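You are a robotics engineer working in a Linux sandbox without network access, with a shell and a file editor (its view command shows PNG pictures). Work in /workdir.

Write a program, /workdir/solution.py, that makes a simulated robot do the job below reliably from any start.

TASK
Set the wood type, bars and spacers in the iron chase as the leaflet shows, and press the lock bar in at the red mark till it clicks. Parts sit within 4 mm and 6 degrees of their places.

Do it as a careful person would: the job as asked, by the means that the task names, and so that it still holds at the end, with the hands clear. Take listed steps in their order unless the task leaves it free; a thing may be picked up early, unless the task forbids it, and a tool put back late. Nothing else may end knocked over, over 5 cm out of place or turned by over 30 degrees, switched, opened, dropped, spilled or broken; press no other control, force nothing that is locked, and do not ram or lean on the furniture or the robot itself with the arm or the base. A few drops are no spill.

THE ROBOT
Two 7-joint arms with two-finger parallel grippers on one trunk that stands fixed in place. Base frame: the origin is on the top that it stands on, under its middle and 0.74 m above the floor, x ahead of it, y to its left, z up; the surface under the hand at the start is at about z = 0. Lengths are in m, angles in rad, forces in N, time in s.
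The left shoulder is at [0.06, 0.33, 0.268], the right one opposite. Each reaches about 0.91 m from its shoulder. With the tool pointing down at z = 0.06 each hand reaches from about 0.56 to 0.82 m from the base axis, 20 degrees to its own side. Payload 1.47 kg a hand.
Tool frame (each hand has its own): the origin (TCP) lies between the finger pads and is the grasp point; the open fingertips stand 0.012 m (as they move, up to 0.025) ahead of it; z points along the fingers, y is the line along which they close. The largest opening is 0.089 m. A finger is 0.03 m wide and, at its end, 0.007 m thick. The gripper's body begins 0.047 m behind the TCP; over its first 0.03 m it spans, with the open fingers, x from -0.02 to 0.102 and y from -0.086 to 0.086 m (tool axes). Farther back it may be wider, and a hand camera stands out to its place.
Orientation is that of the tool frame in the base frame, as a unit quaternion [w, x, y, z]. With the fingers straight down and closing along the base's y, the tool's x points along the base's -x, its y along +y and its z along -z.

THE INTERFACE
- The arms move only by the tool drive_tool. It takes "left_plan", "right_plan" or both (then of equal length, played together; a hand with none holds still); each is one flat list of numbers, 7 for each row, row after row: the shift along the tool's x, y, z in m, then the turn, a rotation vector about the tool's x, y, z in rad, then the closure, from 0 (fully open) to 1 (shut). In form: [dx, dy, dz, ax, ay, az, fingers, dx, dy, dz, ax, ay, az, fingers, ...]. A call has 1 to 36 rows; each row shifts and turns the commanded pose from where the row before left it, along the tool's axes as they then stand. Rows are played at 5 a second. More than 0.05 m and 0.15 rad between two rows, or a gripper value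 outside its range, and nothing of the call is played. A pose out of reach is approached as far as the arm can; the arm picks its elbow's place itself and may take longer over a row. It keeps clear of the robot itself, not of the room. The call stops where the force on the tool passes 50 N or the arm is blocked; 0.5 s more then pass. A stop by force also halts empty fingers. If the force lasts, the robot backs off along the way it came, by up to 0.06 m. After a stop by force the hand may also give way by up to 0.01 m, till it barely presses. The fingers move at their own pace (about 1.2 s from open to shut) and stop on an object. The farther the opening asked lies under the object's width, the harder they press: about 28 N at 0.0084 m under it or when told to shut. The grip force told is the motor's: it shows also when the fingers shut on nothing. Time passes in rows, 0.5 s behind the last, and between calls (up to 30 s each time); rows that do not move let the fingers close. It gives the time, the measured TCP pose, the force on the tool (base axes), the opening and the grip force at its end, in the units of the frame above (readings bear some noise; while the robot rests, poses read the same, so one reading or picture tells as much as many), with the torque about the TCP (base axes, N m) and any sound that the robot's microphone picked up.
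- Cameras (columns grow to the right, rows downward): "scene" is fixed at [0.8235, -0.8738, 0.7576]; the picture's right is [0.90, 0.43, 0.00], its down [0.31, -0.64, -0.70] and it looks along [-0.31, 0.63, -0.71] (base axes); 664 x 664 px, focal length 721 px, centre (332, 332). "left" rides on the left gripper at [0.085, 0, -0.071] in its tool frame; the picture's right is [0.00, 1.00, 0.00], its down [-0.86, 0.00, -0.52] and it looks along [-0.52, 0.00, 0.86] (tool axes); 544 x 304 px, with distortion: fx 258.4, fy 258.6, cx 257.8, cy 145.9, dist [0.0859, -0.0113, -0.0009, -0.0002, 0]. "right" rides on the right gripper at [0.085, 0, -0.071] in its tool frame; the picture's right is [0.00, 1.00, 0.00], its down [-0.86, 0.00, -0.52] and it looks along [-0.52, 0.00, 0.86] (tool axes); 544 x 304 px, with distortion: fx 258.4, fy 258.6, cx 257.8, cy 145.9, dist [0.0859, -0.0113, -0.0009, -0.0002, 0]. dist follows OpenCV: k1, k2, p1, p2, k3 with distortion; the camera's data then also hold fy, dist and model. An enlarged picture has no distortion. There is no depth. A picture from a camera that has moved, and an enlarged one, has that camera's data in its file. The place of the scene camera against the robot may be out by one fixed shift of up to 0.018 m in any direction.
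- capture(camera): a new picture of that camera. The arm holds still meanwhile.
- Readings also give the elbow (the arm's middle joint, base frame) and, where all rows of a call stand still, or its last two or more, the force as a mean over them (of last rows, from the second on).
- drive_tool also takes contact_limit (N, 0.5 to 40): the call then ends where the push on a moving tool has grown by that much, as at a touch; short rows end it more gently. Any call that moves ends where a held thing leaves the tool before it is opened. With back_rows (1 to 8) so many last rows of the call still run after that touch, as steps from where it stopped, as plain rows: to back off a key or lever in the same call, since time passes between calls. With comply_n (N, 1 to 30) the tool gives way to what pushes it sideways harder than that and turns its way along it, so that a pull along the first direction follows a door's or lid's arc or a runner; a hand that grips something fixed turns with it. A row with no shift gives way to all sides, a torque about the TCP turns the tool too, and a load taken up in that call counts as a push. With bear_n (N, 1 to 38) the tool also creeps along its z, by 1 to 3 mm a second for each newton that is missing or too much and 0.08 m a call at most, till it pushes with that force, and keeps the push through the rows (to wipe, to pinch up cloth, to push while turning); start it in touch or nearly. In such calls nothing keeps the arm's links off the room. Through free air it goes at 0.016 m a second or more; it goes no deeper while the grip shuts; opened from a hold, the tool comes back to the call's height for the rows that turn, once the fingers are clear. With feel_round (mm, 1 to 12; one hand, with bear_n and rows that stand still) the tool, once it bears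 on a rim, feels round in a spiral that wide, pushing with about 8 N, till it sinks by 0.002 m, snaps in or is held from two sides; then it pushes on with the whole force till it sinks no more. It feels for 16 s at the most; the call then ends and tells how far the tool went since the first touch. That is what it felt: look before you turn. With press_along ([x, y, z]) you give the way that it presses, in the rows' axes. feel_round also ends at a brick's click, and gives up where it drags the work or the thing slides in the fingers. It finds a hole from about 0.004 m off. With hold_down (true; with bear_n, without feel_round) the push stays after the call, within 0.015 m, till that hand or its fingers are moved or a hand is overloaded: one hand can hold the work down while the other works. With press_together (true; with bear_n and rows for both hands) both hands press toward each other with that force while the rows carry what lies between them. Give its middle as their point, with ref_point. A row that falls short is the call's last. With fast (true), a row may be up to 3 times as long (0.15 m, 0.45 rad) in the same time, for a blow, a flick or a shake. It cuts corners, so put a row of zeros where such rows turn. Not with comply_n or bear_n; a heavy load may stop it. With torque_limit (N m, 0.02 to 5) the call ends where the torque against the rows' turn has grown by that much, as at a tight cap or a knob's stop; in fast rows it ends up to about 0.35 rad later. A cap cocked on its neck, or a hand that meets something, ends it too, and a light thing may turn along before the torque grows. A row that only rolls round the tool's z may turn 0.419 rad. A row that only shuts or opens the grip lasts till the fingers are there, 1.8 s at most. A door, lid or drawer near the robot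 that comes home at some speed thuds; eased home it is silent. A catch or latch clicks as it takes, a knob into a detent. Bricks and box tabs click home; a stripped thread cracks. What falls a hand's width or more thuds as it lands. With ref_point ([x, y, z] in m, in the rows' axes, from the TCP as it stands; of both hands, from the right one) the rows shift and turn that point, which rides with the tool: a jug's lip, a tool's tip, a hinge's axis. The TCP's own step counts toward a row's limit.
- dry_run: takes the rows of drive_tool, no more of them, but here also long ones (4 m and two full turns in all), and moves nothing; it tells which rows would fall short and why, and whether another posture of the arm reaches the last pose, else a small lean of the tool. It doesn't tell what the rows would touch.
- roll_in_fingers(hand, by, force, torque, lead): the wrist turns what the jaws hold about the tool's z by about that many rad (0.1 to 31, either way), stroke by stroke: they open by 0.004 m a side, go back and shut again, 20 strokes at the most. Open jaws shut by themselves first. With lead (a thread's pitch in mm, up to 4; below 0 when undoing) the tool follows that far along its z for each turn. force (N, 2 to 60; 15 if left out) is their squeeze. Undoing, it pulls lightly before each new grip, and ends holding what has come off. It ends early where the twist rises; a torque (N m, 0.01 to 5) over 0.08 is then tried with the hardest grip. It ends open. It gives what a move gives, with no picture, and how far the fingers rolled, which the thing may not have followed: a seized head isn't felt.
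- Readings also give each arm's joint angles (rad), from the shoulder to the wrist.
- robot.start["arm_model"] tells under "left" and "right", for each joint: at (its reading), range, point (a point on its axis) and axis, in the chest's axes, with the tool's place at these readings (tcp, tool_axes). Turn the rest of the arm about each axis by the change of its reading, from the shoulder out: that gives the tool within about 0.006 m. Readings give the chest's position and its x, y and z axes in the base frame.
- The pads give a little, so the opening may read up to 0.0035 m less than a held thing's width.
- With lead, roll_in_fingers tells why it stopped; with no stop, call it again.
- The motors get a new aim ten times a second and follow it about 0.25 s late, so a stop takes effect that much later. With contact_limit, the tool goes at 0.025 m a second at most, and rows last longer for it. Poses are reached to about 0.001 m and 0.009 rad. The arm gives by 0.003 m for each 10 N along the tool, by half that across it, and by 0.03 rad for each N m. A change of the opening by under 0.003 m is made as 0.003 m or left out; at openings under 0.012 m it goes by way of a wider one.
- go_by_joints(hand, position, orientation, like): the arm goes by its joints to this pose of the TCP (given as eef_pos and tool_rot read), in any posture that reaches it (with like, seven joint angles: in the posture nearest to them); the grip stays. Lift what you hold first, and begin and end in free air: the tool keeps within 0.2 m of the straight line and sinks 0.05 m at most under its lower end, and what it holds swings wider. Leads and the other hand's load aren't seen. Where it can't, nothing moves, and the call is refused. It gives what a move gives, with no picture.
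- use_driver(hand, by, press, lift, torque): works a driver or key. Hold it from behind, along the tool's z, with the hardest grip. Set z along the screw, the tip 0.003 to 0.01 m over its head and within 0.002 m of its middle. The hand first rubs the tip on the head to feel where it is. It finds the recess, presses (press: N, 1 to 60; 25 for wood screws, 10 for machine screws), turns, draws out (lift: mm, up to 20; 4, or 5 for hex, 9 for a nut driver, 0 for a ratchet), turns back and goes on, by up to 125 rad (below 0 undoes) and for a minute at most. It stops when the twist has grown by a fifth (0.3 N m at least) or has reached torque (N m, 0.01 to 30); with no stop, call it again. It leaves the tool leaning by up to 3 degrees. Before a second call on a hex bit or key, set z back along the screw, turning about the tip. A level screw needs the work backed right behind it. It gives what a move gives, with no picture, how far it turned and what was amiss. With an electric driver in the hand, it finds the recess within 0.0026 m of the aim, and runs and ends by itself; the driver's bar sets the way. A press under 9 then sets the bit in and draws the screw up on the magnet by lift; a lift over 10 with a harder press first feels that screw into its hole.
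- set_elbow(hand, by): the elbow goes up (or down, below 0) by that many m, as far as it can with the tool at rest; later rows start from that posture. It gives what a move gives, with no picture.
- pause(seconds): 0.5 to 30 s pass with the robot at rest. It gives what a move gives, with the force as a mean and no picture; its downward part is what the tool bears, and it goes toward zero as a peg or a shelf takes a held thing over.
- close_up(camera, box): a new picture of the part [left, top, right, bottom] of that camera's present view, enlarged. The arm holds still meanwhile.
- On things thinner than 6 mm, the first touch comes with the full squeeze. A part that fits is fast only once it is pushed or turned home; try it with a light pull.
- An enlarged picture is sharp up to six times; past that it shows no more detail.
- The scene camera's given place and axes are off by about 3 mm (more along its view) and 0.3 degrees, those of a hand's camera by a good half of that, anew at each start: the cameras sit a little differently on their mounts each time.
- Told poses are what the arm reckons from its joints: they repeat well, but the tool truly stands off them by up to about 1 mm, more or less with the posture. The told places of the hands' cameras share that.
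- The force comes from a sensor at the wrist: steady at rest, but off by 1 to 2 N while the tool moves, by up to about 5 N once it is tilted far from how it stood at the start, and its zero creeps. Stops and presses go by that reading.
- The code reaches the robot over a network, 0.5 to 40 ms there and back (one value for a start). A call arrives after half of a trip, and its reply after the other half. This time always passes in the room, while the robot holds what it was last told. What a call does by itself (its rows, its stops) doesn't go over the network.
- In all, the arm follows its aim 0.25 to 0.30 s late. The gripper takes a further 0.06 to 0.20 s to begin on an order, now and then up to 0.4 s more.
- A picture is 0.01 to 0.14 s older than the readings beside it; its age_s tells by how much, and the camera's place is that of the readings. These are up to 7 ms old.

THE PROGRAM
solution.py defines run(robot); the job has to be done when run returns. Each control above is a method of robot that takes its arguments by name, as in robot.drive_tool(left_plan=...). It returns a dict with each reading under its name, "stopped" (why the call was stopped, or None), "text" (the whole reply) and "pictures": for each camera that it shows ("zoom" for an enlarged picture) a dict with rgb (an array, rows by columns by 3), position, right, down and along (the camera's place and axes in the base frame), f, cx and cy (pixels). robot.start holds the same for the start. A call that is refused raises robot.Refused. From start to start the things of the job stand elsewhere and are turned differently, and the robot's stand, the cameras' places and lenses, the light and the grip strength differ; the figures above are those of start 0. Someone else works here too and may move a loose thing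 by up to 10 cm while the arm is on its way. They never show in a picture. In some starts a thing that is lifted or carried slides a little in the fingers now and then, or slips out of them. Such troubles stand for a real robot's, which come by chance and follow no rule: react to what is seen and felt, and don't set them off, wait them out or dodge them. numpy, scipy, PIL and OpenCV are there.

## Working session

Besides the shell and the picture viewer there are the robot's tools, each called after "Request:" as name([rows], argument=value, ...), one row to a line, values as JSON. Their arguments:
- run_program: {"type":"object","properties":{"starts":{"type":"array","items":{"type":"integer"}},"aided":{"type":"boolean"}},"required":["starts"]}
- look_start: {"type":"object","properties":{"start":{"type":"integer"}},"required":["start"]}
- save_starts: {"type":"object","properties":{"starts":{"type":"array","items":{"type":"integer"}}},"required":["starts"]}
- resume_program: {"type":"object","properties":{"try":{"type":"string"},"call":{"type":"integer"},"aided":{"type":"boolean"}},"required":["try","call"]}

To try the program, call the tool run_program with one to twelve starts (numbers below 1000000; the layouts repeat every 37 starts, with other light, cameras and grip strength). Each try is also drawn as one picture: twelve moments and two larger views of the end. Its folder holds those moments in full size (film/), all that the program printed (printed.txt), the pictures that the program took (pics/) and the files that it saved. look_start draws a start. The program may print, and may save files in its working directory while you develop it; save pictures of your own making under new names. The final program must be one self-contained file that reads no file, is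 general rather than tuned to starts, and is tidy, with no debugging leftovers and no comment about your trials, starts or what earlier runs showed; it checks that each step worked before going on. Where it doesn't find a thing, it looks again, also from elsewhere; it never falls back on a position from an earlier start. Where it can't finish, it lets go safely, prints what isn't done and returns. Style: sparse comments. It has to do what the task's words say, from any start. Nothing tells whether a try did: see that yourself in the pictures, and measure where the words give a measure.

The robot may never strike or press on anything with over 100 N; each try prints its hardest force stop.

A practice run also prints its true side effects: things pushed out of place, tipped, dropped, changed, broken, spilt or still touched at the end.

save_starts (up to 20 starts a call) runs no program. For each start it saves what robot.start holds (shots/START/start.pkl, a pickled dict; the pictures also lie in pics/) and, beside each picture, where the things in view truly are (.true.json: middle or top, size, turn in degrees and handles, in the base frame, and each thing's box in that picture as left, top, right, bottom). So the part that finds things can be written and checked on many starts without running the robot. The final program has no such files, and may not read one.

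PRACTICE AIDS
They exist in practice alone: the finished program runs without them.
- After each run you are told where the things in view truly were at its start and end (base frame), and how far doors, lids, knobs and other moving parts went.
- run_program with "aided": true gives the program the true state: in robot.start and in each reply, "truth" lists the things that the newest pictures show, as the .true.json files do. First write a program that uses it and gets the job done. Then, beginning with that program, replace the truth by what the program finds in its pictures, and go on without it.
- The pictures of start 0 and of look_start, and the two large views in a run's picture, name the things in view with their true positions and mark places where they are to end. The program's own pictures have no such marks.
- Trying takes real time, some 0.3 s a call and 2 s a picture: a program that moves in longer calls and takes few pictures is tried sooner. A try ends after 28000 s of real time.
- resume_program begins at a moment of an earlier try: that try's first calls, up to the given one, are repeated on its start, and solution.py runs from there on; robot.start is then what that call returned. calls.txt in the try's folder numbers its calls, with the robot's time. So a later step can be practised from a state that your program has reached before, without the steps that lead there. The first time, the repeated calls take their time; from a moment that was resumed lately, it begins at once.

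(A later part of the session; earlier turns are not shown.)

View /workdir/pics/a.png

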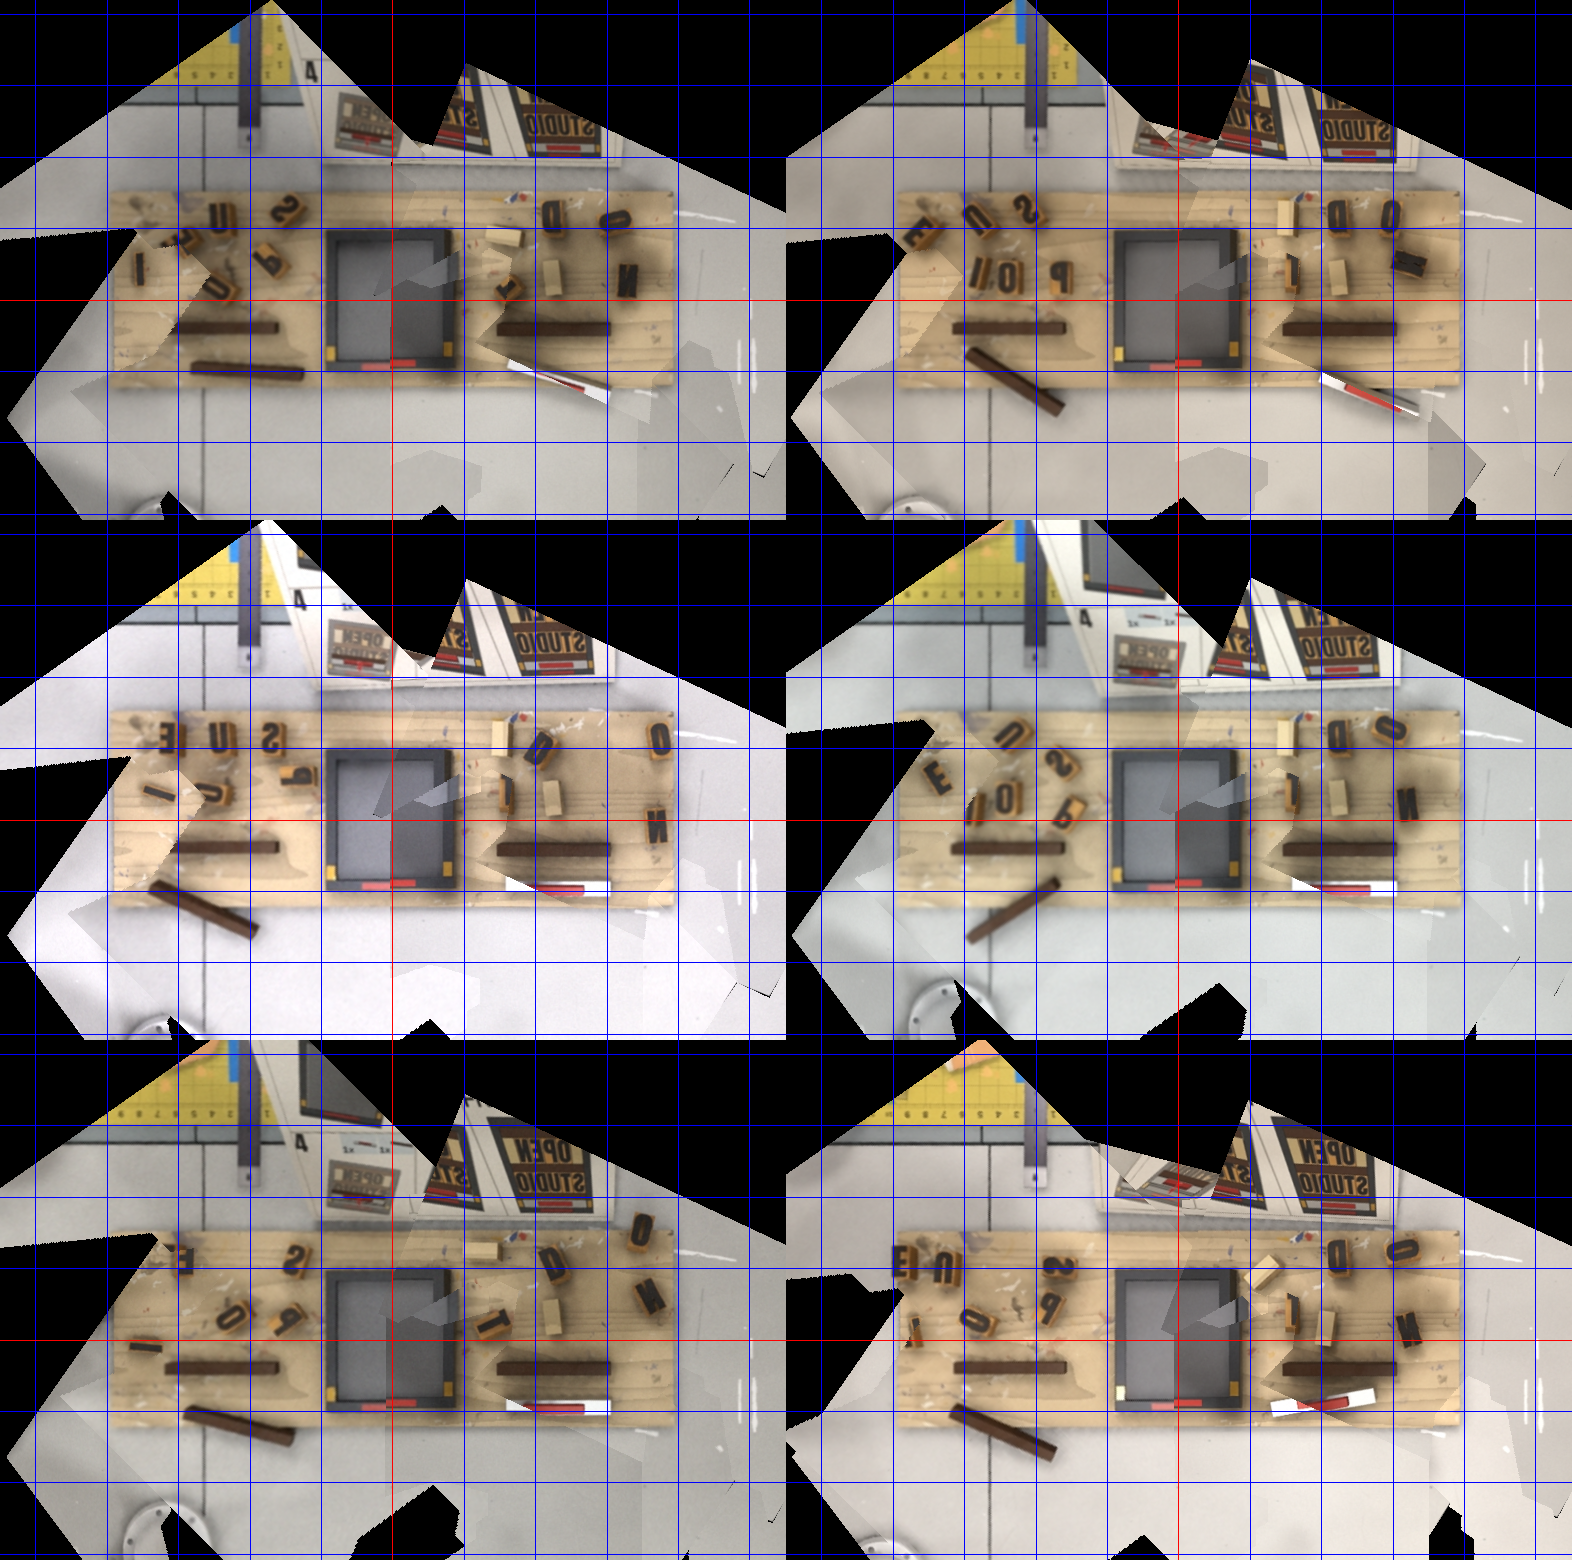

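```bash
cd /workdir; ls; ls src dev runs; wc -l src/*.py; cat src/10_geometry.py src/20_arm.py
```

```text
dev
pics
runs
shots
solution.py
src
start0
stats.py
dev:
b1.py
base0.py
c1.py
c2.py
c3.py
cal.pkl
cal2.pkl
ch1.py
col.pkl
col.py
d1.py
d2.py
d3.py
d4.py
e1.py
e2.py
e3.py
e4.py
e5.py
e6.py
f1.py
f2.py
f3.py
f4.py
fit0.pkl
fit0.py
fits.pkl
g1.py
g2.py
leaf.py
lib.py
mont.py
rect1.py
show.py
show2.py

runs:
002_start0
003_start0
004_start0
005_start0
006_start0
007_start0
008_start0
009_start1
009_start10
009_start12
009_start16
009_start17
009_start3
009_start4
009_start6
009_start7
009_start8

src:
10_geometry.py
20_arm.py
30_picture.py
40_fit.py
45_things.py
50_find.py
  112 src/10_geometry.py
  149 src/20_arm.py
   89 src/30_picture.py
  114 src/40_fit.py
   88 src/45_things.py
  201 src/50_find.py
  753 total
"""Sets the OPEN STUDIO forme in the chase and presses the lock bar in."""
from functools import cached_property, lru_cache
from itertools import product

import cv2
import numpy as np
from scipy import ndimage
from scipy.spatial.transform import Rotation

MM = 0.001
DEG = np.pi / 180
UP = np.array([0.0, 0.0, 1.0])
CORNERS = np.array(list(product((-1, 1), repeat=3)))


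class Trouble(Exception):
    """A step did not work."""


# ---------------------------------------------------------------- geometry

def turn(vector):
    return cv2.Rodrigues(np.asarray(vector, float))[0]


def turn_of(matrix):
    return Rotation.from_matrix(matrix[:3, :3]).as_rotvec()


def pose(position=(0, 0, 0), rotation=(0, 0, 0)):
    T = np.eye(4)
    T[:3, :3] = rotation if np.ndim(rotation) == 2 else turn(rotation)
    T[:3, 3] = position
    return T


def inverse(T):
    return pose(-T[:3, :3].T @ T[:3, 3], T[:3, :3].T)


def apply(T, points):
    return np.asarray(points, float) @ T[:3, :3].T + T[:3, 3]


def shifted(T, by):
    return pose(T[:3, 3] + by, T[:3, :3])


def unit(v):
    return v / np.maximum(np.linalg.norm(v, axis=-1, keepdims=True), 1e-12)


def wrap(angle):
    return (angle + np.pi) % (2 * np.pi) - np.pi


def heading_of(T):
    return np.arctan2(T[1, 0], T[0, 0])


def tilt_of(T):
    return np.arccos(np.clip(T[2, 2], -1, 1))


def apart(A, B):
    return np.linalg.norm(A[:3, 3] - B[:3, 3]), np.linalg.norm(turn_of(inverse(A) @ B))


def pointing_down(heading, lean=0.0):
    """Tool axes with x along the heading and the fingers leaning that way."""
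    return turn([0, 0, heading]) @ np.diag([1.0, -1.0, -1.0]) @ turn([0, lean, 0])


def box(low, high):
    """A box is (pose of its middle, half sizes); the corners are given in mm."""
    low, high = np.array(low) * MM, np.array(high) * MM
    return pose((low + high) / 2), np.abs(high - low) / 2


def moved(T, boxes):
    return [(T @ B, half) for B, half in boxes]


def clearance(first, second):
    """Least gap between two sets of boxes along their separating axes; below 0 they overlap."""
    if not first or not second:
        return np.inf
    B, b = np.array([T for T, _ in second]), np.array([h for _, h in second])
    theirs = B[:, :3, :3].transpose(0, 2, 1)
    least = np.inf
    for A, a in first:
        ours = np.broadcast_to(A[:3, :3].T, theirs.shape)
        mixed = np.cross(ours[:, :, None], theirs[:, None]).reshape(-1, 9, 3)
        mixed = np.where(np.linalg.norm(mixed, axis=2, keepdims=True) > 0.05, unit(mixed), ours[:, :1])
        axes = np.concatenate([ours, theirs, mixed], 1)
        gap = (np.abs(np.einsum("nij,nj->ni", axes, B[:, :3, 3] - A[:3, 3])) - np.abs(axes @ A[:3, :3]) @ a
               - np.einsum("nij,nj->ni", np.abs(axes @ B[:, :3, :3]), b))
        least = min(least, gap.max(1).min())
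    return least


def hidden(points, eye, boxes, grow=0.0):
    """Which of the points the boxes hide from the eye."""
    result = np.zeros(len(points), bool)
    for T, half in boxes:
        start = (points - T[:3, 3]) @ T[:3, :3]
        way = (eye - points) @ T[:3, :3] + 1e-12
        a, b = (-half - grow - start) / way, (half + grow - start) / way
        enter, leave = np.minimum(a, b).max(1), np.maximum(a, b).min(1)
        result |= (enter < leave) & (leave > 0) & (enter < 1)
    return result


# ---------------------------------------------------------------- the arm

OPEN = 0.089
FINGER_HALF_WIDTH = 15.5 * MM
FINGER_THIN, FINGER_THICK, FINGER_STEP = 7 * MM, 14 * MM, 8.4 * MM
CAMERA_MOUNT = pose([0.085, 0, -0.071], np.array([[0, -0.8567, -0.5158], [1, 0, 0], [0, -0.5158, 0.8567]]))


def tip_ahead(opening):
    """How far the fingertips stand ahead of the TCP; they swing on 55 mm links."""
    return np.sqrt(0.055 ** 2 - (opening / 2 - 0.0089) ** 2) - 0.03


def finger_boxes(opening):
    y, z, x = opening / 2 / MM, tip_ahead(opening) / MM, FINGER_HALF_WIDTH / MM
    steps = ((FINGER_THIN / MM, 0, 10), (FINGER_THICK / MM, FINGER_STEP / MM, 50), (24, 42, 62), (42, 58, 100))
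    return [box([-x, side * y, z - back], [x, side * (y + thick), z - front])
            for side in (-1, 1) for thick, front, back in steps]


def hand_boxes(opening):
    return finger_boxes(opening) + [box([-40, -60, -260], [45, 60, -55]), box([0, -20, -110], [104, 20, -47])]


class Arm:
    """Moves one hand and keeps track of the pose that it was last told."""

    def __init__(self, robot, side):
        self.robot, self.side, self.reply = robot, side, robot.start
        model = robot.start["arm_model"][side]
        chest = pose(robot.start["chest position"], np.array(robot.start["chest axes"]).T)
        self.zero, self.limits = np.array(model["at"]), np.array(model["range"])
        self.points, self.axes = apply(chest, model["point"]), np.array(model["axis"]) @ chest[:3, :3].T
        self.tool = chest @ pose(model["tcp"], np.array(model["tool_axes"]).T)
        self.shoulder = self.points[0]
        self.aim, self.asked = self.measured, self.opening

    def read(self, name):
        return np.array(self.reply[f"{self.side}_{name}"], float)

    @property
    def measured(self):
        return pose(self.read("eef_pos"), Rotation.from_quat(np.roll(self.read("tool_rot"), -1)).as_matrix())

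    @property
    def opening(self):
        return float(self.read("grip_width"))

    def azimuth(self, point):
        return np.arctan2(point[1] - self.shoulder[1], point[0] - self.shoulder[0])

    def forward(self, q):
        T, points, axes = np.eye(4), [], []
        for point, axis, angle in zip(self.points, self.axes, q - self.zero):
            points.append(apply(T, point))
            axes.append(T[:3, :3] @ axis)
            R = turn(axis * angle)
            T = T @ pose(point - R @ point, R)
        return T @ self.tool, np.array(points), np.array(axes)

    def posture(self, T):
        """Joint angles for a tool pose with the elbow up, or None if they are not comfortable."""
        back = T[:3, 3] - 0.247 * T[:3, 2] - self.shoulder
        wrist = back - 0.076 * unit(back - (back @ T[:3, 2]) * T[:3, 2])
        if not 0.2 < np.linalg.norm(wrist) < 0.646:
            return None
        azimuth = np.arctan2(back[1], back[0])
        q = np.array([azimuth, 0.4, 0, 1.7, 0, 1.0, wrap(azimuth - self.twist_and_lean(T)[0])])
        free = [0, 1, 3, 4, 5, 6]
        for _ in range(30):
            now, points, axes = self.forward(q)
            error = np.r_[T[:3, 3] - now[:3, 3], 0.3 * cv2.Rodrigues(T[:3, :3] @ now[:3, :3].T)[0].ravel()]
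            if np.linalg.norm(error) < 0.0005:
                inside = np.all((q > self.limits[:, 0] + 0.2) & (q < self.limits[:, 1] - 0.2))
                return q if inside and 0.55 < q[3] < 2.85 and q[5] > 0.2 and abs(q[4]) < 1.7 else None
            J = np.hstack([np.cross(axes, now[:3, 3] - points), 0.3 * axes])[free].T
            step = J.T @ np.linalg.solve(J @ J.T + 1e-5 * np.eye(6), error)
            q[free] += step * min(1, 0.5 / np.abs(step).max())
        return None

    @staticmethod
    def twist_and_lean(T):
        """Splits an orientation into a heading and the lean (a rotation vector) that follows it."""
        axis = np.cross(-UP, T[:3, 2])
        lean = unit(axis) * np.arccos(np.clip(-T[2, 2], -1, 1))
        return heading_of(turn(-lean) @ T[:3, :3]), lean

    def way(self, start, goal, step, wind):
        """Poses along a straight line; with wind the wrist turns the way that its range allows."""
        (h0, lean0), (h1, lean1) = self.twist_and_lean(start), self.twist_and_lean(goal)
        spin = wrap(h1 - h0)
        if wind:
            a0, a1 = self.azimuth(start[:3, 3]), self.azimuth(goal[:3, 3])
            q = self.read("joint angles")
            wound = q[6] + wrap(a0 - h0 - q[6])
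            spin = (a1 - a0) - (wrap(a1 - h1) - wound)
        way = goal[:3, 3] - start[:3, 3]
        count = int(np.ceil(max(np.linalg.norm(way) / step, (abs(spin) + np.linalg.norm(lean1 - lean0)) / 0.13, 1)))
        return [pose(start[:3, 3] + t * way, turn(lean0 + t * (lean1 - lean0)) @ pointing_down(h0 + t * spin))
                for t in np.arange(1, count + 1) / count]

    def play(self, poses, **options):
        """Drives through the poses; tells whether a call was stopped."""
        closure = float(np.clip(1 - self.asked / OPEN, 0, 1))
        for first in range(0, len(poses), 36):
            chunk, plan = poses[first:first + 36], []
            for before, after in zip([self.aim] + chunk, chunk):
                row = inverse(before) @ after
                plan += [*row[:3, 3], *turn_of(row), closure]
            self.reply = self.robot.drive_tool(**{f"{self.side}_plan": [float(x) for x in plan]}, **options)
            stopped = bool(self.reply["stopped"])
            self.settle(chunk[-1], stopped)
            if stopped:
                return True
        return False

    def settle(self, told, stopped):
        # The arm scatters round its aim, so single readings correct the aim only in part.
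        now = self.measured
        distance, angle = apart(told, now)
        shift = 1.0 if stopped or distance > 1.5 * MM else 0.3
        twist = 1.0 if angle > 0.011 else 0.3
        self.aim = pose(told[:3, 3] + shift * (now[:3, 3] - told[:3, 3]),
                        told[:3, :3] @ turn(twist * turn_of(inverse(told) @ now)))

    def line(self, *goals, step=0.04, wind=False, **options):
        poses = [self.aim]
        for goal in goals:
            poses += self.way(poses[-1], goal, step, wind)
        return self.play(poses[1:], **options)

    def at(self, goal, distance=2 * MM, angle=1 * DEG):
        off = apart(self.measured, goal)
        return off[0] < distance and off[1] < angle

    def fingers(self, opening):
        self.asked = float(np.clip(opening, 0, OPEN))
        self.play([self.aim])

    def by_joints(self, goal, q):
        try:
            self.reply = self.robot.go_by_joints(
                hand=self.side, position=goal[:3, 3].tolist(), like=q.tolist(),
                orientation=np.roll(Rotation.from_matrix(goal[:3, :3]).as_quat(), 1).tolist())
        except self.robot.Refused:
            return
        self.settle(goal, bool(self.reply["stopped"]))
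```

```bash
cd /workdir; cat src/30_picture.py src/40_fit.py
```

```text
# ---------------------------------------------------------------- pictures

class Eye:
    """What is learnt about the hand camera: how it sits on its mount, and how it shows the bare table."""

    def __init__(self):
        self.offset, self.white = np.eye(4), np.zeros(3, np.float32)

    def balance(self, picture):
        logs = np.log(cv2.GaussianBlur(picture.values, (0, 0), 1.5))[picture.free > 0]
        bright = logs[logs.mean(1) >= np.median(logs.mean(1))]
        warmth = bright[:, 0] - bright[:, 2]
        self.white = np.median(bright[warmth <= np.median(warmth)], 0)


def ramp(x, none, full):
    return np.clip((x - none) / (full - none), 0, 1)


def sample(layer, pixels):
    if pixels.ndim == 2:
        return sample(layer, pixels[None])[0]
    return cv2.remap(layer, pixels.astype(np.float32), None, cv2.INTER_LINEAR, borderMode=cv2.BORDER_REPLICATE)


class Picture:
    def __init__(self, shot, opening, eye):
        axes = np.column_stack([shot["right"], shot["down"], shot["along"]])
        self.told = pose(shot["position"], Rotation.from_matrix(axes).as_matrix())
        self.tool = self.told @ inverse(CAMERA_MOUNT)
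        self.f, self.middle = shot["f"], np.array([shot["cx"], shot["cy"]]) - 0.5
        self.rgb, self.eye = np.asarray(shot["rgb"], np.uint8), eye
        self.fingers = moved(self.tool, finger_boxes(opening))

    @property
    def camera(self):
        return self.told @ self.eye.offset

    @property
    def origin(self):
        return self.camera[:3, 3]

    def pixels(self, points):
        seen = apply(inverse(self.camera), points)
        return self.middle + self.f * seen[..., :2] / np.maximum(seen[..., 2:], 0.01)

    def lift(self, pixels, height):
        """Where the rays of the pixels meet a level plane."""
        rays = np.c_[(pixels - self.middle) / self.f, np.ones(len(pixels))] @ self.camera[:3, :3].T
        return self.origin + rays * (height - self.origin[2]) / np.minimum(rays[:, 2:], -0.05)

    def shows(self, points):
        pixels = self.pixels(points)
        inside = np.all((pixels > 1) & (pixels < np.array(self.rgb.shape[1::-1]) - 2), -1)
        return inside & (self.read(self.free, points) > 0.99)

    def read(self, layer, points):
        return sample(layer, self.pixels(points))

    @cached_property
    def free(self):
        """1 where the fingers do not cover the picture."""
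        free = np.ones(self.rgb.shape[:2], np.float32)
        for T, half in self.fingers:
            corners = self.pixels(apply(T, CORNERS * (half + 1.5 * MM)))
            cv2.fillConvexPoly(free, cv2.convexHull(np.clip(corners, -20000, 20000).astype(np.int32)), 0)
        return free

    @cached_property
    def values(self):
        return self.rgb.astype(np.float32) + 6

    @cached_property
    def layers(self):
        """How much each pixel looks like each material."""
        logs = np.log(cv2.GaussianBlur(self.values, (0, 0), 0.6)) - self.eye.white
        light, red, yellow = logs.mean(2), logs[..., 0] - logs[..., 1], logs[..., 1] - logs[..., 2]
        grey = ramp(red, 0.21, 0.13) * ramp(yellow, 0.24, 0.13)
        pale = ramp(yellow, 0.08, 0.16) * ramp(red, 0.28, 0.2) * ramp(yellow - red, 0, 0.05) * ramp(light, -1.35, -1.1)
        return {
            "ink": grey * ramp(light, -0.65, -1.0),
            "iron": grey * ramp(light, -0.5, -0.8),
            "amber": ramp(red, 0.16, 0.23) * ramp(yellow, 0.28, 0.4) * ramp(yellow - red, -0.02, 0.08),
            "brown": (ramp(light, -0.55, -0.8) * ramp(red, 0.11, 0.17) * ramp(yellow - red, 0.16, 0.07)
                      * ramp(red - yellow, 0.35, 0.25)),
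            "red": ramp(red - yellow, 0.22, 0.4),
            "pale": pale,
            "sheen": light + 0.4 * ramp(yellow, 0.05, 0.18)}

# ---------------------------------------------------------------- fitting shapes to pictures

class Shape:
    """Edges of a thing, each with the change of colour that is met on crossing it inward."""

    def __init__(self, solids, *edges):
        self.solids = solids
        rows = [row for group in edges for row in group]
        self.points, self.along, self.inward, self.normals, self.change = (np.array(x, float) for x in zip(*rows))


def edge(a, b, inward, normals, change, spacing):
    length = np.linalg.norm(b - a)
    count = max(1, int(length / (spacing * MM)))
    return [(a + (b - a) * (i + 0.5) / count, (b - a) / length, inward, normals, change) for i in range(count)]


def silhouette(solid, change, spacing=3):
    (T, half), axes, rows = solid, np.eye(3), []
    for i, a, b in product(range(3), (-1, 1), (-1, 1)):
        first, second = a * axes[i - 1], b * axes[i - 2]
        middle, reach = T[:3, 3] + (first + second) * half, axes[i] * (half - MM)
        rows += edge(middle - reach, middle + reach, -first - second, (first, second), change, spacing)
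    return rows


def outline(corners, height, change, spacing=3, rim=False):
    """A level polygon (mm) with its inside on the left; a rim counts only where it hides its wall."""
    corners, rows = np.c_[corners, np.full(len(corners), height)] * MM, []
    for a, b in zip(corners, np.roll(corners, -1, 0)):
        inward = np.cross(UP, unit(b - a))
        rows += edge(a, b, inward, (UP, inward if rim else -UP), change, spacing)
    return rows


def rectangle(left, front, right, back):
    return [(left, front), (right, front), (right, back), (left, back)]


def edges_seen(picture, shape, T, reach, others=()):
    """For each edge point in view: its place, the way across it, how far off it is seen, and how clearly."""
    R, origin = T[:3, :3], picture.origin
    points = apply(T, shape.points)
    facing = np.einsum("nkj,nj->nk", shape.normals, (points - origin) @ R) < 0
    keep = (facing[:, 0] != facing[:, 1]) & picture.shows(points)
    keep[keep] = ~hidden(points[keep], origin, moved(T, shape.solids) + list(others), -0.2 * MM)
    points, along, change = points[keep], shape.along[keep] @ R.T, shape.change[keep]
    if not len(points):
        return points, points, np.zeros(0), np.zeros(0)
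    across = unit(np.cross(points - origin, along))
    across *= np.sign(np.sum(across * (shape.inward[keep] @ R.T), 1) + 1e-12)[:, None]
    pixel = np.linalg.norm(points - origin, axis=1).mean() / picture.f
    reach = max(reach, 1.5 * pixel)
    steps, step = np.linspace(-2 * reach, 2 * reach, 41, retstep=True)
    middle = picture.pixels(points)
    aside, ahead = (picture.pixels(points + MM * way) - middle for way in (across, along))
    lines = middle[:, None] + steps[:, None] / MM * aside[:, None]
    profile = sum(sample(picture.values, lines + k * ahead[:, None]) for k in (-0.7, 0, 0.7))
    blur = max(0.7 * pixel / step, 1.0)
    smooth, level = (cv2.GaussianBlur(profile, (0, 1), width, borderType=cv2.BORDER_REPLICATE) for width in (blur, 5 * blur))
    slope = np.gradient(smooth, axis=1) * 2.5 * blur / level
    strength = np.where(change.any(1)[:, None], np.einsum("nsc,nc->ns", slope, change), np.linalg.norm(slope, axis=2))
    before, here, after = strength[:, :-2], strength[:, 1:-1], strength[:, 2:]
    merit = np.where((here > before) & (here >= after), here, 0) * np.exp(-0.5 * (steps[1:-1] / reach) ** 2)
    best = np.arange(len(points)), merit.argmax(1)
    a, b, c = before[best], here[best], after[best]
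    offset = steps[1:-1][best[1]] + step * np.clip(0.5 * (a - c) / np.minimum(a - 2 * b + c, -1e-9), -1, 1)
    return points, across, offset, np.clip(merit[best] / 0.12, 0, 1)


def trust(offset, clearness, reach):
    return np.sqrt(clearness / (1 + (offset / (0.5 * reach)) ** 2))


def calibrate(eye, pictures, T):
    """Fits the camera's seat together with the place of the chase, whose height is known."""
    stages = [(CHASE_OUTSIDE, r) for r in (12, 9, 6, 5, 4, 3, 2, 1.5)] + [(CHASE, r) for r in (1, 0.8, 0.6, 0.6)]
    for shape, reach in stages:
        firm = np.r_[0, 0, 1000, 0, 1, 1, 1, 1, 1, 1] * max(reach, 2) ** 2 / 4
        rows = [np.c_[np.diag(firm), -firm * np.r_[0, 0, 0, 0, eye.offset[:3, 3], turn_of(eye.offset)]]]
        for picture in pictures:
            points, across, offset, clearness = edges_seen(picture, shape, T, reach * MM)
            way, ray = across @ picture.camera[:3, :3], apply(inverse(picture.camera), points)
            rows.append(np.c_[across, np.cross(points - T[:3, 3], across)[:, 2], -way, np.cross(way, ray), offset]
                        * trust(offset, clearness, reach * MM)[:, None])
        rows = np.vstack(rows)
        x = np.linalg.lstsq(rows[:, :-1], rows[:, -1], rcond=None)[0]
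        T = pose(T[:3, 3] + x[:3], turn(x[3] * UP) @ T[:3, :3])
        eye.offset = eye.offset @ pose(x[4:7], x[7:])
    return T


def fit(shape, T, pictures, reaches, others=(), level=False):
    """Moves a pose till the shape's edges lie on those in the pictures."""
    for reach in reaches:
        firm = np.r_[0.3, 0.3, 0.3, (10 if level else 0.01) * np.ones(2), 0.01]
        rows = [np.c_[np.diag(firm), np.zeros(6)]]
        for picture in pictures:
            points, across, offset, clearness = edges_seen(picture, shape, T, reach * MM, others)
            rows.append(np.c_[across, np.cross(points - T[:3, 3], across), offset]
                        * trust(offset, clearness, reach * MM)[:, None])
        rows = np.vstack(rows)
        x = np.linalg.lstsq(rows[:, :-1], rows[:, -1], rcond=None)[0]
        T = pose(T[:3, 3] + x[:3], turn(x[3:]) @ T[:3, :3])
    return T


def support(shape, T, pictures, others=(), reach=1.0):
    """The share of the edges in view that the pictures show where they should be, and their number."""
    found = [edges_seen(picture, shape, T, reach * MM, others)[2:] for picture in pictures]
    offset, clearness = (np.concatenate(x) for x in zip(*found))
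    hits = np.minimum(2 * clearness, 1) * np.exp(-0.5 * (offset / (0.8 * reach * MM)) ** 2)
    return hits.sum() / max(len(hits), 1), len(hits)
```

```bash
cd /workdir; cat src/45_things.py src/50_find.py
```

```text
# ---------------------------------------------------------------- the things of the job

ANY, LIGHTER, DARKER, IRON = (0, 0, 0), (0.3, 0.6, 0.1), (-0.3, -0.6, -0.1), (-0.3, -1, 0.9)
INKED, AMBER, BROWN, RED = (-0.7, -0.3, 0), (0.7, 0, -0.7), (0.4, -0.4, -0.6), (0.5, -0.9, 0)

# The chase's frame lies on the middle of its floor: x along the rows, y away from the red mark.
RIM, HALF_ROW, HALF_DEPTH = 13 * MM, 75 * MM, 81 * MM
CHASE_BODY = box([-89, -95, -5], [89, 95, 13])
WALLS = [box([-89, -95, -5], [-75, 95, 13]), box([75, -95, -5], [89, 95, 13]),
         box([-89, -95, -5], [89, -81, 13]), box([-89, 81, -5], [89, 95, 13])]
CHASE_OUTSIDE = Shape(WALLS, silhouette(CHASE_BODY, IRON, 4))
CHASE = Shape(WALLS, [row for row in silhouette(CHASE_BODY, DARKER, 4) if row[0][2] > 0],
              outline(rectangle(-75, -81, 75, 81), 0, LIGHTER, 4),
              outline(rectangle(-75, -81, 75, 81), 13, LIGHTER, 4, rim=True),
              outline(rectangle(-40.3, -92.3, 40.3, -83.7), 13, RED))

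# Width of each block and the mirrored face of its letter as seen from above, in mm.
TYPE = {
    "O": (26.8, "0,20.7 -3.9,20.3 -7.7,18.6 -10.3,15.4 -11.5,11 -11.5,-11 -10.3,-15.4 -7.7,-18.6 -3.9,-20.3 0,-20.7 "
                "3.9,-20.3 7.7,-18.6 10.3,-15.4 11.5,-11 11.5,11 10.3,15.4 7.7,18.6 3.9,20.3 | "
                "0,13.4 1.7,12.6 2.3,10.5 2.3,-10.5 1.7,-12.6 0,-13.4 -1.7,-12.6 -2.3,-10.5 -2.3,10.5 -1.7,12.6"),
    "P": (26.8, "-1.7,20.7 -6.1,19.7 -9,17.6 -10.9,13.6 -11.4,10.4 -11.4,5.9 -10.2,0.3 -8.6,-2 -6.1,-3.5 -2,-4.2 "
                "2.2,-4.2 2.2,-20.7 11.4,-20.7 11.4,20.7 | 2.2,13.2 2.2,3.2 -0.8,3.5 -2.1,5.5 -2.1,10.7 -0.8,12.9"),
    "E": (23.2, "9.7,20.7 -9,20.7 -9,12.9 0.2,12.9 0.2,4.5 -8.6,4.5 -8.6,-3.2 0.2,-3.2 0.2,-12.8 -9.7,-12.8 "
                "-9.7,-20.7 9.7,-20.7"),
    "N": (27.0, "-11.5,20.7 -11.5,-20.7 -2.3,-20.7 2.2,-1 2.6,-20.7 11.5,-20.7 11.5,20.7 2.3,20.7 -2.2,1 -2.6,20.7"),
    "S": (26.6, "1.7,20.7 -2.2,20.6 -7,19.1 -9.8,16 -10.9,12.4 -11,8.8 -1.8,8.8 -1.7,12.1 0.3,13.4 2.3,12 2,9.6 "
                "-6.9,1.3 -10.3,-3.2 -11.4,-6.7 -11.3,-11.1 -9.6,-16.6 -7,-19.3 -2.2,-20.7 4.3,-20.2 7.9,-18.6 "
                "10.4,-15.4 11.3,-11.2 11.3,-5.3 2.4,-5.3 2.3,-11.8 0,-13.5 -2.1,-12 -2.2,-8 1.2,-3.4 7.1,1.6 "
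                "10.1,5.2 11.2,8.5 11.1,12.6 9.5,16.9 6.5,19.5"),
    "T": (24.7, "10.3,20.7 -10.3,20.7 -10.3,12.9 -4.7,12.9 -4.7,-20.7 4.7,-20.7 4.7,12.9 10.3,12.9"),
    "U": (26.7, "-11.4,20.7 -11.4,-10.8 -10.5,-14.8 -7.9,-18.5 -4.2,-20.3 0,-20.7 4.2,-20.3 7.9,-18.5 10.5,-14.8 "
                "11.4,-10.8 11.4,20.7 2.4,20.7 2.4,-10.7 1.6,-12.7 0,-13.3 -1.6,-12.7 -2.4,-10.7 -2.4,20.7"),
    "D": (27.1, "11.6,20.7 -2.6,20.7 -6.1,19.9 -9,18.2 -10.8,15.4 -11.6,11.5 -11.6,-11.5 -10.6,-15.4 -8.6,-18.4 "
                "-6.1,-19.9 -2.6,-20.7 11.6,-20.7 | 2.3,13.5 2.3,-13.5 -0.8,-13.3 -2.3,-11.3 -2.3,11.3 -0.8,13.3"),
    "I": (14.0, "-4.5,20.7 -4.5,-20.7 4.5,-20.7 4.5,20.7"),
}


def skin(solid, spacing=4 * MM):
    """Points spread over the faces of a box, with the faces' normals."""
    (T, half), points, normals = solid, [], []
    for i, side in product(range(3), (-1, 1)):
        ticks = [np.linspace(2 * MM - h, h - 2 * MM, max(2, int(2 * h / spacing))) for h in half]
        ticks[i] = [side * half[i]]
        face = list(product(*ticks))
        points += face
        normals += [side * np.eye(3)[i]] * len(face)
    return apply(T, points), np.array(normals)


class Kind:
    """A sort of part, in a frame at its middle whose axes are those of the chase once it is set."""

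    def __init__(self, name, size):
        self.name, self.size, self.half = name, np.array(size) * MM, np.array(size) * MM / 2
        self.letter, self.long, self.two_way = name in TYPE, size[0] > 100, name not in tuple("PESTUD")
        x, y, z = np.array(size) / 2
        body = box([-x, -y, -z], [x, y, z])
        self.solids = [body]
        if self.letter:
            self.face = [np.array([xy.split(",") for xy in loop.split()], float) for loop in TYPE[name][1].split("|")]
            body = box([-x, -y, -z], [x, y, z - 3])
            relief = box([*self.face[0].min(0), z - 3], [*self.face[0].max(0), z])
            self.shape = Shape([body, relief], silhouette(body, AMBER),
                               *(outline(loop, z, INKED, 2.5) for loop in self.face))
            self.grid = np.array(list(product(np.arange(-x + 0.3, x, 0.8), np.arange(-y + 0.3, y, 0.8), [z]))) * MM
            self.inked = self.inks(self.grid[:, 0], self.grid[:, 1])
        elif name == "lock":
            self.solids = [box([-x, -y, -z], [x, y, 13 - z]), box([-40, -6, 13 - z], [40, 6, z])]
            body = self.solids[1]
            self.shape = Shape(self.solids, silhouette(body, RED, 2), outline(rectangle(-x, -y, x, y), 13 - z, ANY, 4))
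        else:
            self.shape = Shape(self.solids, silhouette(body, BROWN if self.long else ANY),
                               outline(rectangle(-x, -y, x, y), z, ANY, 6 if self.long else 3))
        self.material = {"spacer": "pale", "bar": "brown", "lock": "red"}.get(name, "amber")
        self.skin = skin(body)

    def inks(self, x, y):
        """How much ink the letter's face has at these places."""
        sheet = np.zeros((400, 400), np.float32)
        cv2.fillPoly(sheet, [np.round(loop * 5 + 200).astype(np.int32) for loop in self.face], 1)
        return ndimage.map_coordinates(cv2.blur(sheet, (5, 5)), [y / MM * 5 + 200, x / MM * 5 + 200], order=1)


KINDS = {name: Kind(name, (width, 45, 23)) for name, (width, _) in TYPE.items()}
KINDS.update(spacer=Kind("spacer", (21, 45, 17)), bar=Kind("bar", (148, 16, 17)), lock=Kind("lock", (148, 20, 22)))

# ---------------------------------------------------------------- finding things

CELL = 2 * MM
HALF_TURN = pose(rotation=np.pi * UP)


class Part:
    def __init__(self, kind, T, score=1.0):
        self.kind, self.T, self.score = kind, T, score

    @property
    def place(self):
        return self.T[:3, 3]

    @property
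    def solids(self):
        return moved(self.T, self.kind.solids)


def solids_of(parts):
    return [solid for part in parts for solid in part.solids]


def near(point, boxes, distance):
    return [(T, half) for T, half in boxes
            if np.linalg.norm(np.maximum(np.abs((point - T[:3, 3]) @ T[:3, :3]) - half, 0)) < distance]


def stencil_axes(reach, angle, cell=CELL):
    """The x and y, in mm, of a square stencil's cells in a frame turned by the angle."""
    y, x = np.mgrid[-reach:reach + 1, -reach:reach + 1] * cell / MM
    return x * np.cos(angle) + y * np.sin(angle), y * np.cos(angle) - x * np.sin(angle)


def within(x, y, half_x, half_y):
    return ramp(np.abs(x), half_x + 1, half_x - 1) * ramp(np.abs(y), half_y + 1, half_y - 1)


def contrast(plus, minus):
    return plus / plus.sum() - minus / minus.sum()


def stencil(name, angle):
    """The kernels, one a layer, that answer to a thing seen from above."""
    if name in TYPE:
        x, y = stencil_axes(16, angle)
        ink = KINDS[name].inks(x * MM, y * MM)
        return [contrast(ink, within(x, y, KINDS[name].half[0] / MM + 3, 25.5) * (1 - ink))]
    if name == "spacer":
        x, y = stencil_axes(14, angle)
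        down, right = np.gradient(within(x, y, 10.5, 22.5))
        total, inside = np.hypot(down, right).sum(), within(x, y, 6, 18)
        return [down / total, right / total, -0.7 * inside / inside.sum()]
    if name == "chase":
        x, y = stencil_axes(32, angle, 2.5 * CELL)
        body, mark = within(x, y, 89, 95), within(x, y + 88, 40, 6)
        return [contrast(body - within(x, y, 75, 81), within(x, y, 105, 111) - within(x, y, 93, 99)), 0.5 * mark / mark.sum()]
    length, width = {"bar": (74, 8), "lock": (40, 6), "block": (12, 21)}[name]
    x, y = stencil_axes(max(length, width) // 2 + 8, angle)
    ends = within(x, y, length + 9, width) - within(x, y, length + 2, width)
    flanks = within(x, y, length, width + 10) - within(x, y, length, width + 4)
    return [contrast(within(x, y, length, width), ends / ends.sum() + flanks / flanks.sum())]


@lru_cache(None)
def stencils(names, step):
    labels = [(name, angle * DEG) for name in names
              for angle in range(0, 360 if name in ("P", "E", "T", "U", "chase") else 180, step)]
    return labels, np.array([stencil(*label) for label in labels], np.float32)


class Ground:
    """A picture laid out on a level plane round a point."""

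    def __init__(self, picture, middle, radius, wanted, cell=CELL):
        ticks = np.arange(-radius, radius, cell)
        x, y = np.meshgrid(middle[0] + ticks, middle[1] + ticks)
        points = np.dstack([x, y, np.full_like(x, middle[2])])
        seen = picture.shows(points)
        crop = (ndimage.find_objects(seen.astype(np.uint8)) or [np.s_[:2, :2]])[0]
        self.picture, self.points, self.seen, self.cell = picture, points[crop], seen[crop], cell
        self.wanted = self.seen & wanted(self.points)
        self.blur = 0.4 * cell * picture.f / np.linalg.norm(middle - picture.origin)

    def layer(self, name, width=0.0):
        values = self.picture.read(cv2.GaussianBlur(self.picture.layers[name], (0, 0), self.blur), self.points)
        return ndimage.gaussian_filter(values * self.seen, width / self.cell)

    def search(self, names, step, layers, allowed, least):
        """The local best matches of the things' stencils as (score, name, pose), the best first."""
        labels, kernels = stencils(tuple(names), step)
        reach = kernels.shape[-1] // 2
        padded = np.pad(np.array(layers, np.float32), ((0, 0), (reach, reach), (reach, reach)))
        windows = np.lib.stride_tricks.sliding_window_view(padded, kernels.shape[1:])[0]
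        best, which = np.zeros(self.seen.shape), np.zeros(self.seen.shape, int)
        cells = np.argwhere(allowed & self.wanted)
        for first in range(0, len(cells), 300):
            at = tuple(cells[first:first + 300].T)
            scores = windows[at].reshape(len(at[0]), -1) @ kernels.reshape(len(labels), -1).T
            best[at], which[at] = scores.max(1), scores.argmax(1)
        tops = zip(*np.nonzero((best > least) & (best == ndimage.maximum_filter(best, 9))))
        found = [(best[at], labels[which[at]][0], pose(self.points[at], labels[which[at]][1] * UP)) for at in tops]
        return sorted(found, key=lambda seed: -seed[0])

    def seeds(self):
        layer = self.layer
        slope = np.array(np.gradient(layer("sheen"))) * ndimage.binary_erosion(self.seen)
        slope /= np.hypot(np.hypot(*slope), 0.05)
        return (self.search(TYPE, 10, [layer("ink")], (layer("amber", 12 * MM) > 0.02) & (layer("ink", 8 * MM) > 0.15), 0.4)
                + self.search(["bar"], 3, [layer("brown")], layer("brown", 3 * MM) > 0.6, 0.45)
                + self.search(["lock"], 5, [layer("red")], layer("red", 2 * MM) > 0.5, 0.45)
                + self.search(["spacer"], 6, [*slope, np.hypot(*slope)], layer("pale", 6 * MM) > 0.8, 0.3)[:5])


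def likeness(kind, T, pictures, others):
    """How well the pictures show this letter's face at the pose; None if the face is turned away."""
    points, scores = apply(T, kind.grid), []
    for picture in pictures:
        keep = picture.shows(points) & ~hidden(points, picture.origin, others, -0.2 * MM)
        if keep.mean() > 0.7 and unit(picture.origin - T[:3, 3]) @ T[:3, 2] > 0.35:
            red, inked = picture.read(picture.values, points[keep])[:, 0], kind.inked[keep]
            ink = ramp(red / np.percentile(red, 25), 2.3, 1.1)
            scores.append(np.mean((ink - ink.mean()) * (inked - inked.mean())) / (ink.std() * inked.std() + 0.003))
    return np.mean(scores) if scores else None


def colouring(kind, T, pictures, others):
    """The share of the part's faces in view that have its colour."""
    points, normals, values = apply(T, kind.skin[0]), kind.skin[1] @ T[:3, :3].T, [np.zeros(1)]
    for picture in pictures:
        keep = (np.sum(unit(picture.origin - points) * normals, 1) > 0.3) & picture.shows(points)
        keep[keep] = ~hidden(points[keep], picture.origin, moved(T, kind.shape.solids) + others, -0.2 * MM)
        if keep.any():
            values.append(picture.read(picture.layers[kind.material], points[keep]))
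    return np.concatenate(values).mean() if len(values) > 1 else 0.5


def judge(kind, T, pictures, others=()):
    """A score from 0 to 1 for the claim that such a part lies at the pose."""
    others = near(T[:3, 3], others, 0.11)
    share, count = support(kind.shape, T, pictures, others)
    looks = likeness(kind, T, pictures, others) if kind.letter else None
    looks = colouring(kind, T, pictures, others) if looks is None else looks
    return min(share, looks + 0.1) * min(1.0, count / (0.3 * len(kind.shape.points)))


def read_letter(kind, T, pictures, others):
    """Which letter the block at the pose is and which way round, judged in the picture that shows it best."""
    def sharpness(picture):
        ray = picture.origin - T[:3, 3]
        return picture.shows(apply(T, kind.grid)).mean() ** 4 * picture.f * (ray @ T[:3, 2]) / (ray @ ray)

    best = [max(pictures, key=sharpness)]
    seen = fit(kind.shape, T, best, (1.5, 1), others)
    claims = [(KINDS[name], flip) for name in TYPE for flip in (np.eye(4), HALF_TURN)[:1 if KINDS[name].two_way else 2]]
    claims.sort(key=lambda claim: -(likeness(claim[0], seen @ claim[1], best, others) or 0))
    scores = [likeness(kind, fit(kind.shape, seen @ flip, best, (1.5, 1), others), best, others) or 0
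              for kind, flip in claims[:3]]
    kind, flip = claims[np.argmax(scores)]
    return kind, T @ flip


def showing(kind, T, pictures):
    return [picture for picture in pictures if picture.shows(apply(T, kind.shape.points)).mean() > 0.3]


def settle(kind, T, pictures, others, reaches=(4, 3, 2, 1.5, 1)):
    """Refines a guess, reading a letter anew, and scores it."""
    others = near(T[:3, 3], others, 0.11)
    T = fit(kind.shape, T, pictures, reaches, others)
    if kind.letter and likeness(kind, T, pictures, others) is not None:
        kind, T = read_letter(kind, T, pictures, others)
        T = fit(kind.shape, T, pictures, (1.5, 1, 1), others)
    return Part(kind, T, judge(kind, T, pictures, others))


def grow(kind, top, picture, pictures, others):
    """Makes a part of a seed, whose height one picture leaves open."""
    T = fit(kind.shape, shifted(top, -kind.half[2] * UP), [picture], (5, 4, 3), near(top[:3, 3], others, 0.11), level=True)
    pictures, ray = showing(kind, T, pictures), unit(T[:3, 3] - picture.origin)
    if not pictures:
        return Part(kind, T, 0.0)
    tries = [shifted(T, ray * (height - T[2, 3]) / ray[2]) for height in top[2, 3] - kind.half[2] + np.arange(-12, 13, 4) * MM]
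    T = max(tries, key=lambda T: support(kind.shape, T, pictures, reach=2.5)[0])
    return settle(kind, T, pictures, others)


def find_parts(pictures, middle, radius, fixed, wanted):
    """The parts that the pictures show round a point, apart from the fixed solids."""
    parts = []
    seeds = [(seed, picture) for picture in pictures for seed in Ground(picture, middle, radius, wanted).seeds()]
    for (_, name, top), picture in sorted(seeds, key=lambda x: (x[0][1] == "spacer", -x[0][0])):
        sure = [part for part in parts if part.score > 0.72]
        if near(top[:3, 3] - 5 * MM * UP, solids_of(sure) + fixed, 3 * MM):
            continue
        part = grow(KINDS[name], top, picture, pictures, solids_of(sure) + fixed)
        rivals = [other for other in parts if clearance(part.solids, other.solids) < -4 * MM]
        if part.score > max([0.45] + [other.score for other in rivals]) and clearance(part.solids, fixed) > -5 * MM:
            parts = [other for other in parts if other not in rivals] + [part]
    return parts
```

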